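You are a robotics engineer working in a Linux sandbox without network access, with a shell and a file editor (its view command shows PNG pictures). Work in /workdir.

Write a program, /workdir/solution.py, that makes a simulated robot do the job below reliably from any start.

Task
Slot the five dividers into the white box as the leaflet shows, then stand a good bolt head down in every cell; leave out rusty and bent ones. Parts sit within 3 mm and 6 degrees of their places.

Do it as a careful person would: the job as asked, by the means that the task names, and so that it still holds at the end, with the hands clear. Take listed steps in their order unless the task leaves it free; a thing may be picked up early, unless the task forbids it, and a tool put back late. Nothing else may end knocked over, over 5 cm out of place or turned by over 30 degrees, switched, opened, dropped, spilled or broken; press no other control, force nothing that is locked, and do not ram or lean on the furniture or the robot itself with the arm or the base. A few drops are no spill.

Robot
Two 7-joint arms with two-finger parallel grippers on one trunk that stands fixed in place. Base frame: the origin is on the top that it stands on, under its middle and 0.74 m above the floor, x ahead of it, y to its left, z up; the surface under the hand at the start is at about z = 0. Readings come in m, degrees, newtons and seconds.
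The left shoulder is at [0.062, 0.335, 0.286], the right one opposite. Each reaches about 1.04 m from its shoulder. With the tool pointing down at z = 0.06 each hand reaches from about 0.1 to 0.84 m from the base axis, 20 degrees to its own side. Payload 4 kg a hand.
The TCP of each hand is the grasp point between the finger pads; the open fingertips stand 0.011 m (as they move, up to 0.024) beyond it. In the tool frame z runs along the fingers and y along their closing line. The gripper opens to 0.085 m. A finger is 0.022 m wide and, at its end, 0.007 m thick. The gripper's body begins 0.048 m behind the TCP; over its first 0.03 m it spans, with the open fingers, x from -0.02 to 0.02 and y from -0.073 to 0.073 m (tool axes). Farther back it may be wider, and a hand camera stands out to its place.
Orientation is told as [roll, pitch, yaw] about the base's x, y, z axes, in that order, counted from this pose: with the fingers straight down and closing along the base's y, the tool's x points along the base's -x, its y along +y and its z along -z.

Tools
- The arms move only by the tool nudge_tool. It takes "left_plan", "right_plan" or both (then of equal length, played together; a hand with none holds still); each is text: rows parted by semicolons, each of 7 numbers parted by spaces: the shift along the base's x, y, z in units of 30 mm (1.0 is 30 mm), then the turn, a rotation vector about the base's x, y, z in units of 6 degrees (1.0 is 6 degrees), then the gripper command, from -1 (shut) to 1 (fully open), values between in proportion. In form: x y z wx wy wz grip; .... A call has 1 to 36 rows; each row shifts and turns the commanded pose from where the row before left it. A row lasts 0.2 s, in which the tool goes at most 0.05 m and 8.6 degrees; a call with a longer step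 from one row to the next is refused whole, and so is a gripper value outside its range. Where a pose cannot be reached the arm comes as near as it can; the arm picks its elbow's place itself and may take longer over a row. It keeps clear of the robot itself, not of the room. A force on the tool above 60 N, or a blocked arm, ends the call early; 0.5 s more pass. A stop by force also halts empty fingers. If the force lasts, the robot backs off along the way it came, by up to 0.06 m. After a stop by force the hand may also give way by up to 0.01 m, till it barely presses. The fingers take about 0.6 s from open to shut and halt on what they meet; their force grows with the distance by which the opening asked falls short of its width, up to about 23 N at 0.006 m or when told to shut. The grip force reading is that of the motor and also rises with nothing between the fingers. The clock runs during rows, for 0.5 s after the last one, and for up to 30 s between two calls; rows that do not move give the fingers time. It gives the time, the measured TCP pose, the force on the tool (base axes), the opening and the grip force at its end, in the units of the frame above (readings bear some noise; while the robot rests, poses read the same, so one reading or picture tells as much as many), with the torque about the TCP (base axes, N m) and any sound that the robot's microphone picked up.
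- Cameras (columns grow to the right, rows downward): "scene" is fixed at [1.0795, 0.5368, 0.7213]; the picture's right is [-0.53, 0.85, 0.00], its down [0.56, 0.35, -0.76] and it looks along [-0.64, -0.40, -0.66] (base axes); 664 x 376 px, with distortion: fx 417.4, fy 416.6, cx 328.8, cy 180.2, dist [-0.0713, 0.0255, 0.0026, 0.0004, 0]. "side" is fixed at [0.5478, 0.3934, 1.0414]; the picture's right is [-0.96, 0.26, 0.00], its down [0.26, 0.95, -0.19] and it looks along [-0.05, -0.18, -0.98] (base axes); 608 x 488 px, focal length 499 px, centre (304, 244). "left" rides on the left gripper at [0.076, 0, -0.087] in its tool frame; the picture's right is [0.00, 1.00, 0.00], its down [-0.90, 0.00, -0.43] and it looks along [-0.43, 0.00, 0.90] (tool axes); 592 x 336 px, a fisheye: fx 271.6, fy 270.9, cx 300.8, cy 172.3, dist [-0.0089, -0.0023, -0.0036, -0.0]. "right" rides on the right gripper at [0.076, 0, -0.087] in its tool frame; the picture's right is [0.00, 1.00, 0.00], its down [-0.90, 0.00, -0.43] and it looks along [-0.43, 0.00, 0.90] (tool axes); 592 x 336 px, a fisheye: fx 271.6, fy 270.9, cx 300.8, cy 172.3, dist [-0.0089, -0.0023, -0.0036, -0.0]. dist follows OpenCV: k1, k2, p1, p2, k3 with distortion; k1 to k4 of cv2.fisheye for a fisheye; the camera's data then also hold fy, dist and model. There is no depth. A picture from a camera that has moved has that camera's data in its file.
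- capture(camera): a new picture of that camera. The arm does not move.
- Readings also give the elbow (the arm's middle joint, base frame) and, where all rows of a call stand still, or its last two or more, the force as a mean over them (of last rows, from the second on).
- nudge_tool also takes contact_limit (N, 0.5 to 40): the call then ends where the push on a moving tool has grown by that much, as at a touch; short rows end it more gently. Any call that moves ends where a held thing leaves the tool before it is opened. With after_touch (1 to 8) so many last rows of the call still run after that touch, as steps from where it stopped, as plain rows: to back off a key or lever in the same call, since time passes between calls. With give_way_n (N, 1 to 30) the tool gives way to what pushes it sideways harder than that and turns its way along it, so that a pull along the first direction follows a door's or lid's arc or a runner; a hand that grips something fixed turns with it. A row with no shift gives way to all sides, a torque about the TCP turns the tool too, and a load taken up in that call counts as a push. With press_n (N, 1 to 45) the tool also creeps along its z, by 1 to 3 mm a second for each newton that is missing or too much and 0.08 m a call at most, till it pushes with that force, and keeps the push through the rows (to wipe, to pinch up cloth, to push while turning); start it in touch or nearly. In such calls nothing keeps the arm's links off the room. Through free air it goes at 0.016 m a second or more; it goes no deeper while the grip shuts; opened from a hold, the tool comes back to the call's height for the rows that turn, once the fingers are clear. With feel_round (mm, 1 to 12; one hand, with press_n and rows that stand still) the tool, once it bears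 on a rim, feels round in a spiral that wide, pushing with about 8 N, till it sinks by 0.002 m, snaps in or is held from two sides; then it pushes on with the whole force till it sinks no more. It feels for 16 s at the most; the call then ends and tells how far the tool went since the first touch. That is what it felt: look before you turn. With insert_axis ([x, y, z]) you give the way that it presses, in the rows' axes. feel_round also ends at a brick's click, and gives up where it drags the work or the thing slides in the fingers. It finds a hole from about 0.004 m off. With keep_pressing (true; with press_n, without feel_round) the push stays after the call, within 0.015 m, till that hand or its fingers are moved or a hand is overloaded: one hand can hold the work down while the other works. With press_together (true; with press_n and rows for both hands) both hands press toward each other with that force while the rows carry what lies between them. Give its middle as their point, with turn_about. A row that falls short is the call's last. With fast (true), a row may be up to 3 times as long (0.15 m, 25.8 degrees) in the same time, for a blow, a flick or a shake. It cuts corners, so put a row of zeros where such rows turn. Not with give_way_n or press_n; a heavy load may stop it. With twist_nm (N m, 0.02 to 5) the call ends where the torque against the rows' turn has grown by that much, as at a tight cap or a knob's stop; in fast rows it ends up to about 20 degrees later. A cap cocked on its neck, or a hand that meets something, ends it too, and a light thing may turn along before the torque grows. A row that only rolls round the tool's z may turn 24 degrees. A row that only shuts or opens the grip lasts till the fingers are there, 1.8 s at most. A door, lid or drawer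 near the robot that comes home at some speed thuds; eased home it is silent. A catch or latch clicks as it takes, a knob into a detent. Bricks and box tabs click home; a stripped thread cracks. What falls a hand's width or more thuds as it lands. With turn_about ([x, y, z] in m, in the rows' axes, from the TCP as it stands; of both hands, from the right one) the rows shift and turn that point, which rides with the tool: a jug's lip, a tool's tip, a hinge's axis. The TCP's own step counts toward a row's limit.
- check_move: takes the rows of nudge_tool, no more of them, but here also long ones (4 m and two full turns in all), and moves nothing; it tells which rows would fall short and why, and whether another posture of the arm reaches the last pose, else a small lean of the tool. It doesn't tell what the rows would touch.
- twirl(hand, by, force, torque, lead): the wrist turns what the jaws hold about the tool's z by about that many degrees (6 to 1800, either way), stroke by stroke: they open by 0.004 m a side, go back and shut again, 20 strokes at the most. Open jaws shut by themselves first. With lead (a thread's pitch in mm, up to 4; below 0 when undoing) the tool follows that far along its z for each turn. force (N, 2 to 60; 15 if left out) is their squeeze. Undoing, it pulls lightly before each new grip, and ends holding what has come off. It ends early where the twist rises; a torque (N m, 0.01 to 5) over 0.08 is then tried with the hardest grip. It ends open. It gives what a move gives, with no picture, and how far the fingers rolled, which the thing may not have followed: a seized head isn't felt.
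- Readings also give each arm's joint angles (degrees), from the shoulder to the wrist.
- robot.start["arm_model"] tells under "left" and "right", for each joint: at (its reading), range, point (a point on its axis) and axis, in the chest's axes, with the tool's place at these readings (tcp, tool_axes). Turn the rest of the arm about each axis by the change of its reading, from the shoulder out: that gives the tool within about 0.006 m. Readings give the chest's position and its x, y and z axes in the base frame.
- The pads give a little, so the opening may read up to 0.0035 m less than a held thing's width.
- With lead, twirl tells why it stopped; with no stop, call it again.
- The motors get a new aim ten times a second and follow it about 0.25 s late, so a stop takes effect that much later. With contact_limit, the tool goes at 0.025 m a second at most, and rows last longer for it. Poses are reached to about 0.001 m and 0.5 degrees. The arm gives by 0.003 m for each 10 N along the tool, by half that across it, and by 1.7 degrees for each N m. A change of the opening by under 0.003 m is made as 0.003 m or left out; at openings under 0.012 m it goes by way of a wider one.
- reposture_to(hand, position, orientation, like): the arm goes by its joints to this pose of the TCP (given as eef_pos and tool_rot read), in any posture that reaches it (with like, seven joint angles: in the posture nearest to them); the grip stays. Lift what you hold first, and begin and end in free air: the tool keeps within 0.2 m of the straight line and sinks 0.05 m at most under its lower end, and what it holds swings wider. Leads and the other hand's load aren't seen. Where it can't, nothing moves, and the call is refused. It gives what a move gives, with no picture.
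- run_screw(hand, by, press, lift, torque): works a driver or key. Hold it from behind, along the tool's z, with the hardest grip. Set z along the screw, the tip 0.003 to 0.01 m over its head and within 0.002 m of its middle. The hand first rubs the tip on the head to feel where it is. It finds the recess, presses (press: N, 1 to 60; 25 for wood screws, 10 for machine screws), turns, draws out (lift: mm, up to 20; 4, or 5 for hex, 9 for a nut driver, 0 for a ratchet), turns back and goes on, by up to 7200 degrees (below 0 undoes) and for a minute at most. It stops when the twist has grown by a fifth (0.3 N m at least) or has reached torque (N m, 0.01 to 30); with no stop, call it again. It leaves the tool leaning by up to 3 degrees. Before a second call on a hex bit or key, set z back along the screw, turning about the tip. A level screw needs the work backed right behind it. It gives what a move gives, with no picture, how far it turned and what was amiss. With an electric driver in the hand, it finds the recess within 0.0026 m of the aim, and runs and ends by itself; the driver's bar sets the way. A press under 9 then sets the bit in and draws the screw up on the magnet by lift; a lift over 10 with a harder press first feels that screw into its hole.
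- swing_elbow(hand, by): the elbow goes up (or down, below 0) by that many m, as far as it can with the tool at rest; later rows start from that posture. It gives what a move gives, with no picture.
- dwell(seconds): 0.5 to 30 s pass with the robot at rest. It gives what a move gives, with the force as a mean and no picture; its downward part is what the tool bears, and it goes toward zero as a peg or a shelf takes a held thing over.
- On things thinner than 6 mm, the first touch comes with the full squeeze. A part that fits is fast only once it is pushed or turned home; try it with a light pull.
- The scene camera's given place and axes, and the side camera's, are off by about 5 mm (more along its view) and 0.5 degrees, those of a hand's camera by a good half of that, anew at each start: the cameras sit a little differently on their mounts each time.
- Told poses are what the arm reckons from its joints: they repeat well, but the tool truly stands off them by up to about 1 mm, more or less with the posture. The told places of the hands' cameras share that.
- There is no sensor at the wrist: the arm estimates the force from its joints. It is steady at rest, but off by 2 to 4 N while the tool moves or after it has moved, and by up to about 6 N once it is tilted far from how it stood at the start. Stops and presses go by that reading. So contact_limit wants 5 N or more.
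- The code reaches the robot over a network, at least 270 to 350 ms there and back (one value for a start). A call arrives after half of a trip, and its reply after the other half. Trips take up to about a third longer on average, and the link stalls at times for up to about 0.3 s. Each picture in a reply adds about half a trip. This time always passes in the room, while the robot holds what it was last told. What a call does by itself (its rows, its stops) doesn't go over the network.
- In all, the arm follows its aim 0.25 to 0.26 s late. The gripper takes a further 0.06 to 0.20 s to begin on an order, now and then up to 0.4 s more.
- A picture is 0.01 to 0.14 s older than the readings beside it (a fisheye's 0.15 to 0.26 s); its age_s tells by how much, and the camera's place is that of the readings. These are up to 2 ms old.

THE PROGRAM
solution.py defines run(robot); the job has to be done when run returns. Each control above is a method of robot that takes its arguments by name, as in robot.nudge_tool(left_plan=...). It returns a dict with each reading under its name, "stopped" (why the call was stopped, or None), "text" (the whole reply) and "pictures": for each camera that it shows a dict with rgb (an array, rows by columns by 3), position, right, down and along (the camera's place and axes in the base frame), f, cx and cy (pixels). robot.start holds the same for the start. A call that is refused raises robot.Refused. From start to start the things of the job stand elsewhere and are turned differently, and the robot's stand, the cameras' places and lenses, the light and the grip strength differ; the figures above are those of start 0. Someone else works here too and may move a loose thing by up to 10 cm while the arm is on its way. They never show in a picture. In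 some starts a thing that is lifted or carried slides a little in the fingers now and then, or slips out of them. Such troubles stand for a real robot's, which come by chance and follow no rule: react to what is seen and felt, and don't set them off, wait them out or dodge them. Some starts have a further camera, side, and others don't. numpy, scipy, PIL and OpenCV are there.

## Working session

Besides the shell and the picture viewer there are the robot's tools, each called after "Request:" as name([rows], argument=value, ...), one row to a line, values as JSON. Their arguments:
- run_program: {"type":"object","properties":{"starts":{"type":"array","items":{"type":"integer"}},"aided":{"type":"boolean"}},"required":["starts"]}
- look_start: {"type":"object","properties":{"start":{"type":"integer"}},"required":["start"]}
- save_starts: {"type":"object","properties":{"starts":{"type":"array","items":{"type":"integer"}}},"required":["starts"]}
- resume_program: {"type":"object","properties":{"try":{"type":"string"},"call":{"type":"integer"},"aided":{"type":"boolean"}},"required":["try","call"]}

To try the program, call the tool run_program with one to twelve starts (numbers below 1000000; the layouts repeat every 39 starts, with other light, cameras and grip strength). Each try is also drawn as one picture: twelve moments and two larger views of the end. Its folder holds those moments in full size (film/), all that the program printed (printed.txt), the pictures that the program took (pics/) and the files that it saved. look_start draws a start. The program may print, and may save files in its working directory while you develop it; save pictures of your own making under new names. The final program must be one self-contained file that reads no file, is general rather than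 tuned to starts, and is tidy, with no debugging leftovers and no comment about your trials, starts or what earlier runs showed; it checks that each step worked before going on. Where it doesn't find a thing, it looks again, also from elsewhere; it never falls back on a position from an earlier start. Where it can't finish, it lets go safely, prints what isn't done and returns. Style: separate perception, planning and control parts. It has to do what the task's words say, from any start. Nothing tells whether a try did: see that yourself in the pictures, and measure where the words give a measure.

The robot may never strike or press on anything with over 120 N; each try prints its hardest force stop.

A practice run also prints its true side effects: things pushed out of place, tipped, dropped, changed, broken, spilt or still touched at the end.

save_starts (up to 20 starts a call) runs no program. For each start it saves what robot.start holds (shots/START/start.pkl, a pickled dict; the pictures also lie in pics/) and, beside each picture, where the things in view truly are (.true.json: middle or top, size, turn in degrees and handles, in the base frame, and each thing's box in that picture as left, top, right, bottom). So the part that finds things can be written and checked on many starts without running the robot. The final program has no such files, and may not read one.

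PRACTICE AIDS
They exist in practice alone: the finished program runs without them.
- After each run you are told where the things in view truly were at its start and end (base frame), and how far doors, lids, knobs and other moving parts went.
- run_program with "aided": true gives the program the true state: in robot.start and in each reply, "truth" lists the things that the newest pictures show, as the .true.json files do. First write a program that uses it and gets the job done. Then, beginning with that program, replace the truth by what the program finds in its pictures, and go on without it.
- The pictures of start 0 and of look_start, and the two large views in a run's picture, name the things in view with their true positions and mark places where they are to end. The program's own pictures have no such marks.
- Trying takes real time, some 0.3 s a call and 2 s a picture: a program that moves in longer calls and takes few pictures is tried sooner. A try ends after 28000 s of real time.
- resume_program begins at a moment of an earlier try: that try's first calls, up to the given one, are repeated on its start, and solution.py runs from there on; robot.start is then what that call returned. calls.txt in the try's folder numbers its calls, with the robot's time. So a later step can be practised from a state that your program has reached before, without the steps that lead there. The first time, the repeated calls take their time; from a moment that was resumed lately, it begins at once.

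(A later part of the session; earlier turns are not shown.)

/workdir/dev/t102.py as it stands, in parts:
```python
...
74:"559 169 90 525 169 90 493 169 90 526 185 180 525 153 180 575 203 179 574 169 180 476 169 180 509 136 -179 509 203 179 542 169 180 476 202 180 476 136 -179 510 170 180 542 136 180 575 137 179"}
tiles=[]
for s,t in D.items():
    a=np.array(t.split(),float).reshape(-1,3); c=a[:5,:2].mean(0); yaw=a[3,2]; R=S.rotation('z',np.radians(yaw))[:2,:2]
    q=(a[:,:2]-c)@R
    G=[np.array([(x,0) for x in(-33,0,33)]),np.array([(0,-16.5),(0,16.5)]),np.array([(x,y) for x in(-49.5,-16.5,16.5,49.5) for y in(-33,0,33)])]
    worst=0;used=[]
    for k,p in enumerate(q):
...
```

```bash
cd /workdir/dev; python - <<'E'
s=open('t102.py').read()
a=s.index('D={'); b=s.index('tiles=[]')
D='''D={75:"559 170 90 526 170 90 493 170 90 526 186 180 526 153 180 574 202 179 575 170 180 477 169 180 509 137 180 509 204 -179 542 170 180 477 204 179 476 136 179 509 171 180 542 137 180 574 137 180",
77:"492 170 90 558 170 90 526 170 90 526 187 180 525 154 180 476 137 180 542 204 179 509 137 180 542 135 180 575 170 180 575 138 180 542 170 -179 475 169 180 476 204 179 510 170 179 510 204 180",
79:"520 -8 0 520 25 0 520 57 0 537 25 91 503 25 90 487 41 90 519 41 89 519 74 89 553 74 90 487 8 90 520 8 90 553 -25 90 552 41 90 487 -25 89 519 -25 90 487 74 89",
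81:"559 171 90 526 171 90 493 171 90 526 187 180 526 154 180 575 203 180 575 171 180 476 170 179 509 137 179 508 204 -179 542 171 180 476 204 180 476 138 180 508 171 179 542 138 180 575 137 179",
83:"558 171 90 526 171 90 493 171 90 525 187 180 525 154 180 575 204 179 575 171 180 477 169 180 509 138 179 508 203 179 542 171 180 476 204 179 476 136 179 509 172 180 542 138 -179 575 138 180",
85:"521 57 0 520 -8 0 520 24 0 537 24 90 504 25 90 487 41 90 520 41 90 520 73 90 553 74 90 487 8 90 519 8 90 554 -25 90 552 41 90 487 -26 90 520 -25 89 487 74 90",
87:"559 171 90 525 171 90 492 171 90 526 187 180 526 154 180 575 203 179 575 171 180 476 170 179 509 137 179 508 204 179 575 138 180 476 204 -179 476 137 180 509 171 -179 542 138 180 543 171 180",
89:"397 55 -134 444 9 -135 420 32 -135 432 44 135 408 20 135 479 20 135 409 91 135 385 21 135 431 21 135 455 43 135 432 67 135 409 45 135 361 42 135 454 -3 -45 385 67 -44 409 -2 135",
91:"559 169 90 525 169 90 493 169 90 525 186 180 526 153 180 575 203 180 575 170 180 476 169 180 508 136 179 510 203 180 575 136 -179 476 202 180 477 137 180 509 169 180 543 137 -179 542 170 180",
93:"557 170 90 525 170 90 492 170 90 525 187 180 525 154 180 574 205 -178 574 170 180 475 171 179 508 137 180 509 203 180 541 170 180 476 204 -179 475 137 179 509 170 -179 542 138 180 574 137 180",
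96:"558 169 90 492 169 90 525 169 90 525 186 180 525 153 180 575 203 -178 575 170 179 509 136 179 541 137 180 475 136 180 574 136 -179 475 169 180 509 168 179 541 170 180 476 204 -179 509 204 180",
99:"470 75 -179 471 42 180 470 108 180 454 75 91 486 75 91 470 59 91 503 58 90 502 91 91 502 124 90 437 58 90 437 92 90 504 26 90 469 124 90 436 26 90 470 25 90 470 91 90"}
'''
s=s[:a]+D+s[b:]
s=s.replace('028','029')
s+='''
tiles=[]
for s in D:
    im=cv2.imread(sorted(glob.glob(f'/workdir/runs/029_start{s}/film/*.png'))[-1]); cv2.putText(im,str(s),(5,22),0,0.8,(0,255,255),2); tiles.append(im)
cv2.imwrite('/workdir/view/end029_film.png',np.vstack([np.hstack(tiles[i:i+3]) for i in range(0,12,3)]))
'''
open('t103.py','w').write(s)
E
python t103.py; cd ..; md5sum solution.py dev/sol.py runs/029_start99/solution.py runs/028_start63/solution.py
for t in 028 029; do echo $t slips $(cat runs/${t}_*/printed.txt | grep -c "held thing left") in $(grep -l "held thing left" runs/${t}_*/printed.txt | wc -l) reset $(cat runs/${t}_*/printed.txt | grep -c "sits badly"); done
grep -n -i -E "open\(|pickle|truth|trial|earlier run|debug|TODO|start [0-9]|imwrite|np\.(save|load)" solution.py; (cd dev; python lint.py | head -2)
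```

```text
75 worst mm 1.7 turn 1.0 distinct 16 unlisted cell [[-16.5 -33. ]]
77 worst mm 2.2 turn 1.0 distinct 16 unlisted cell [[-49.5 -33. ]]
79 worst mm 1.9 turn 2.0 distinct 16 unlisted cell [[-16.5 -33. ]]
81 worst mm 1.5 turn 1.0 distinct 16 unlisted cell [[-16.5 -33. ]]
83 worst mm 2.1 turn 1.0 distinct 16 unlisted cell [[-16.5 -33. ]]
85 worst mm 1.4 turn 1.0 distinct 16 unlisted cell [[-16.5 -33. ]]
87 worst mm 1.1 turn 1.0 distinct 16 unlisted cell [[-16.5 -33. ]]
89 worst mm 1.9 turn 1.0 distinct 16 unlisted cell [[-49.5  33. ]]
91 worst mm 1.2 turn 1.0 distinct 16 unlisted cell [[-16.5 -33. ]]
93 worst mm 1.8 turn 2.0 distinct 16 unlisted cell [[-16.5 -33. ]]
96 worst mm 1.9 turn 2.0 distinct 16 unlisted cell [[-16.5 -33. ]]
99 worst mm 2.3 turn 1.0 distinct 16 unlisted cell [[49.5 33. ]]
63c729b56b86aa9f2492c3eb354a45f8  solution.py
63c729b56b86aa9f2492c3eb354a45f8  dev/sol.py
63c729b56b86aa9f2492c3eb354a45f8  runs/029_start99/solution.py
63c729b56b86aa9f2492c3eb354a45f8  runs/028_start63/solution.py
028 slips 12 in 7 reset 2
029 slips 6 in 3 reset 2
561:    def misses(trial, traces):
563:                 for (edges, _), (pixels, across, _, _) in zip(shape(trial, view), traced)]
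570:        def flat(trial):
571:            return np.concatenate([m for per_view in misses(trial, traces) for m in per_view])[found]
lines 2221 long [] trailing []
unused run 2215
```

View /workdir/view/end029_film.png

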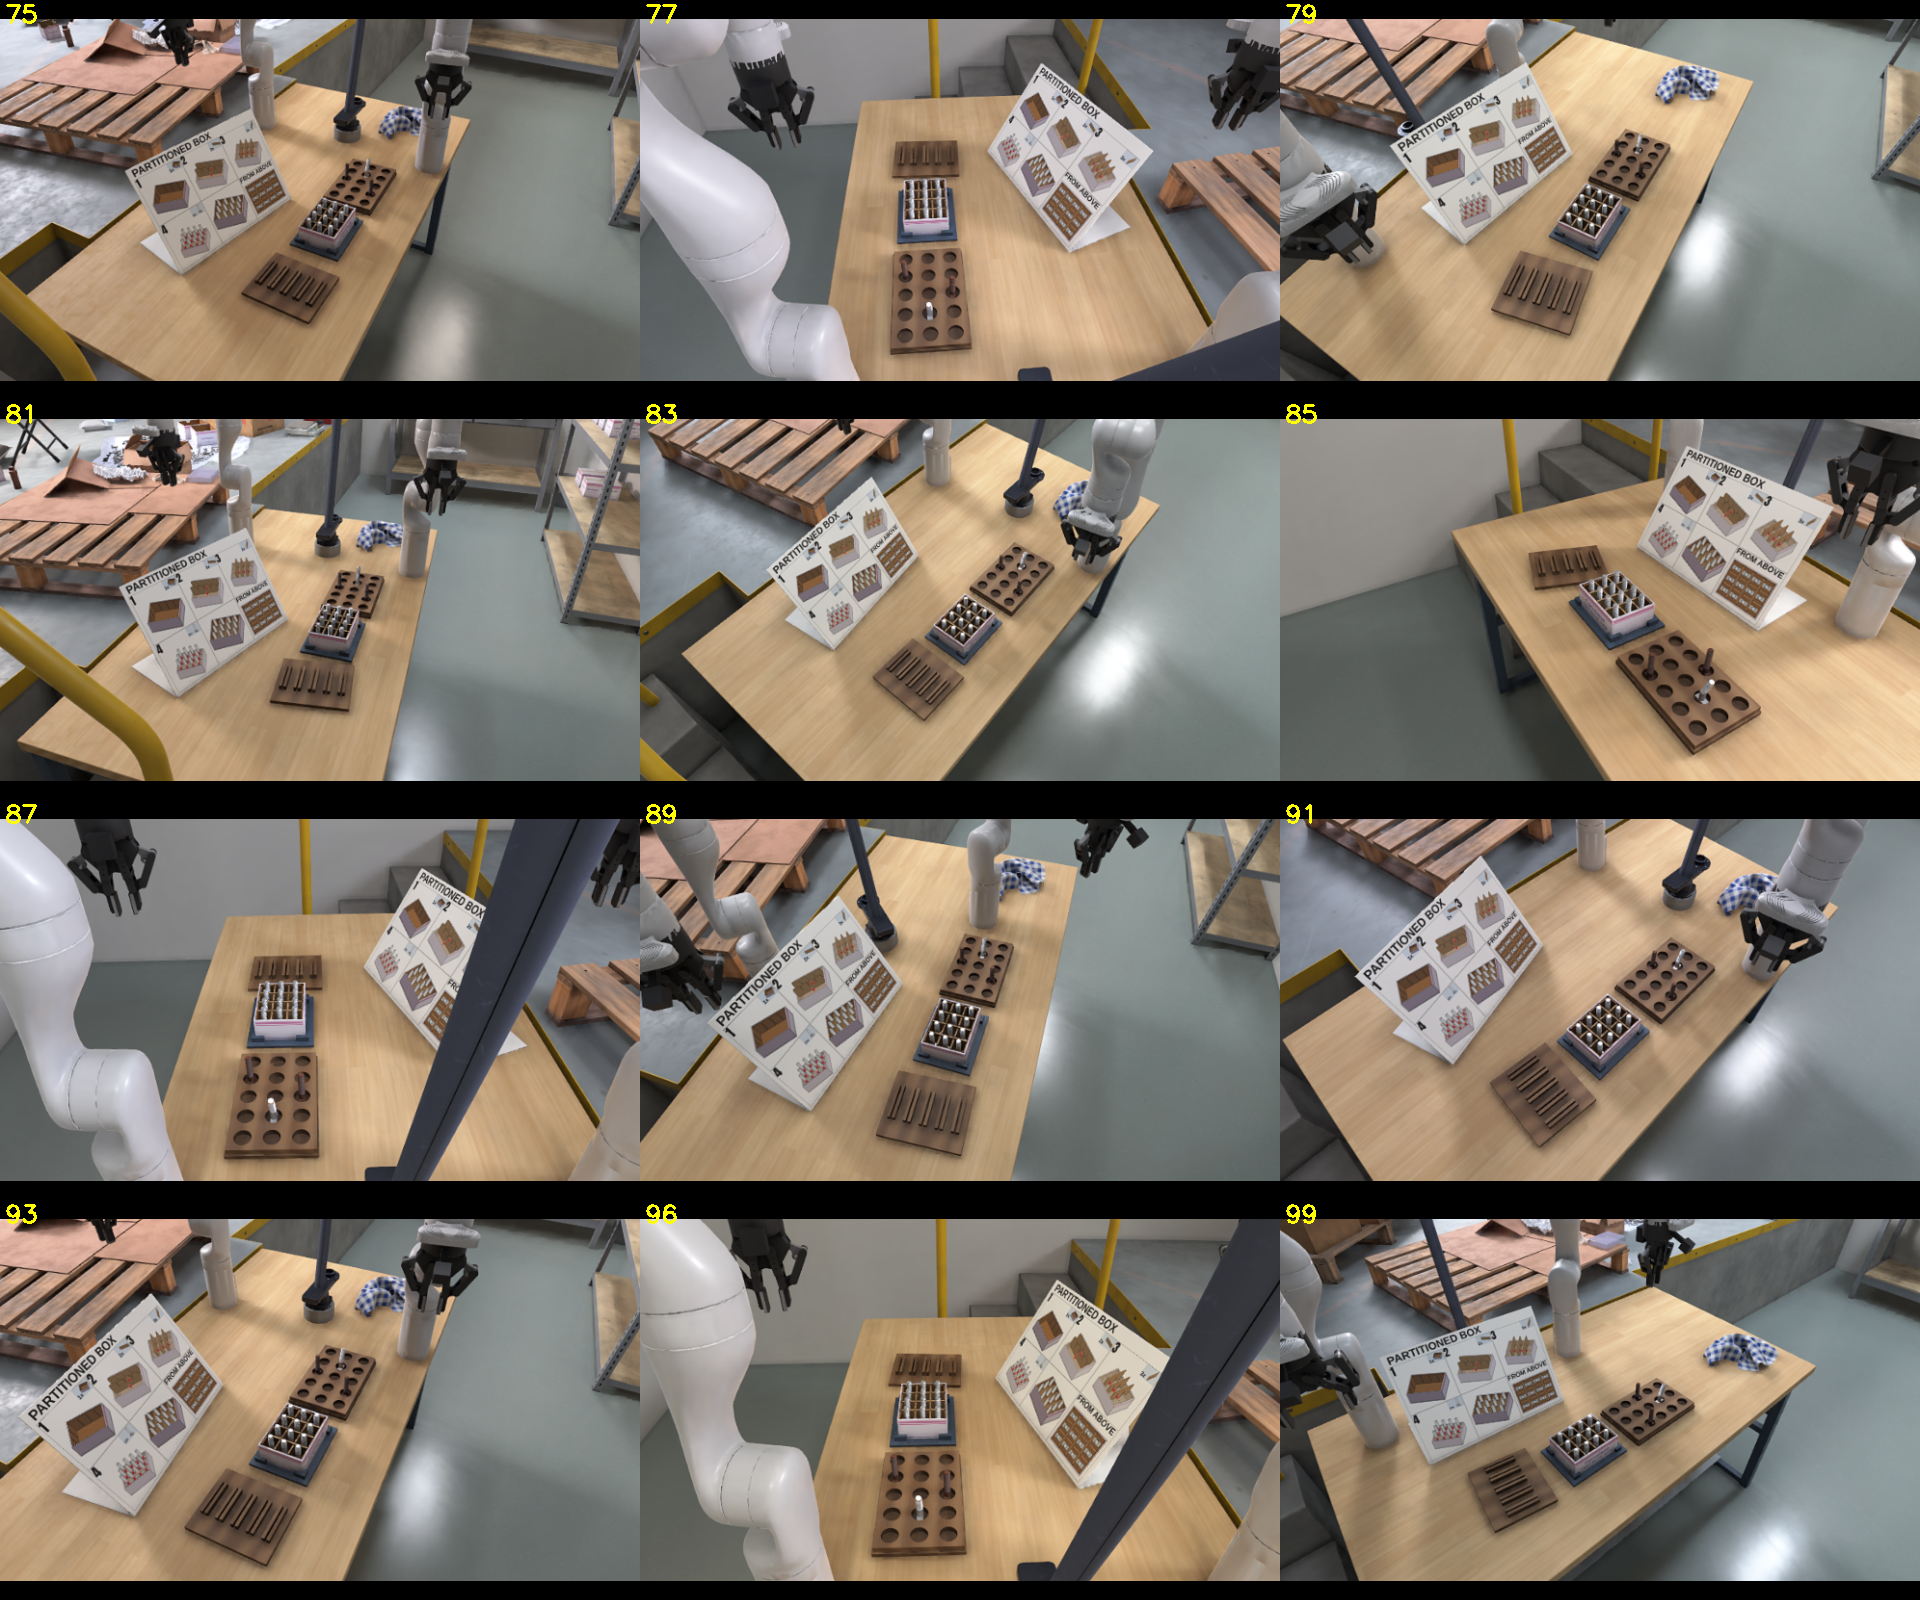

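View /workdir/view/end029_12th.png

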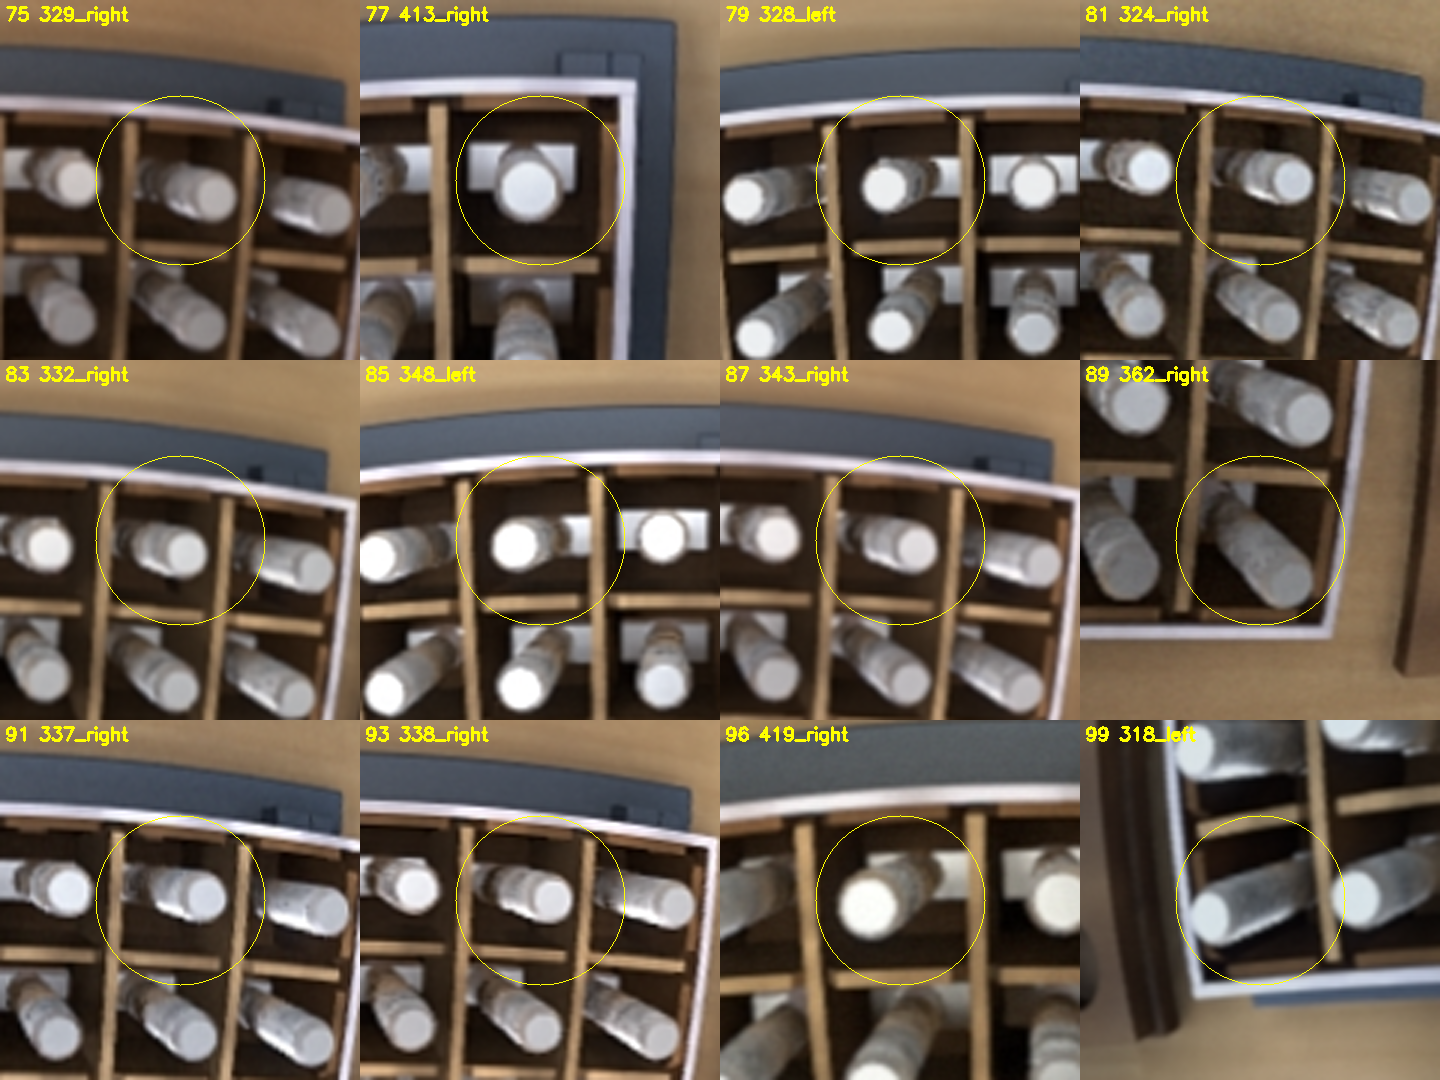

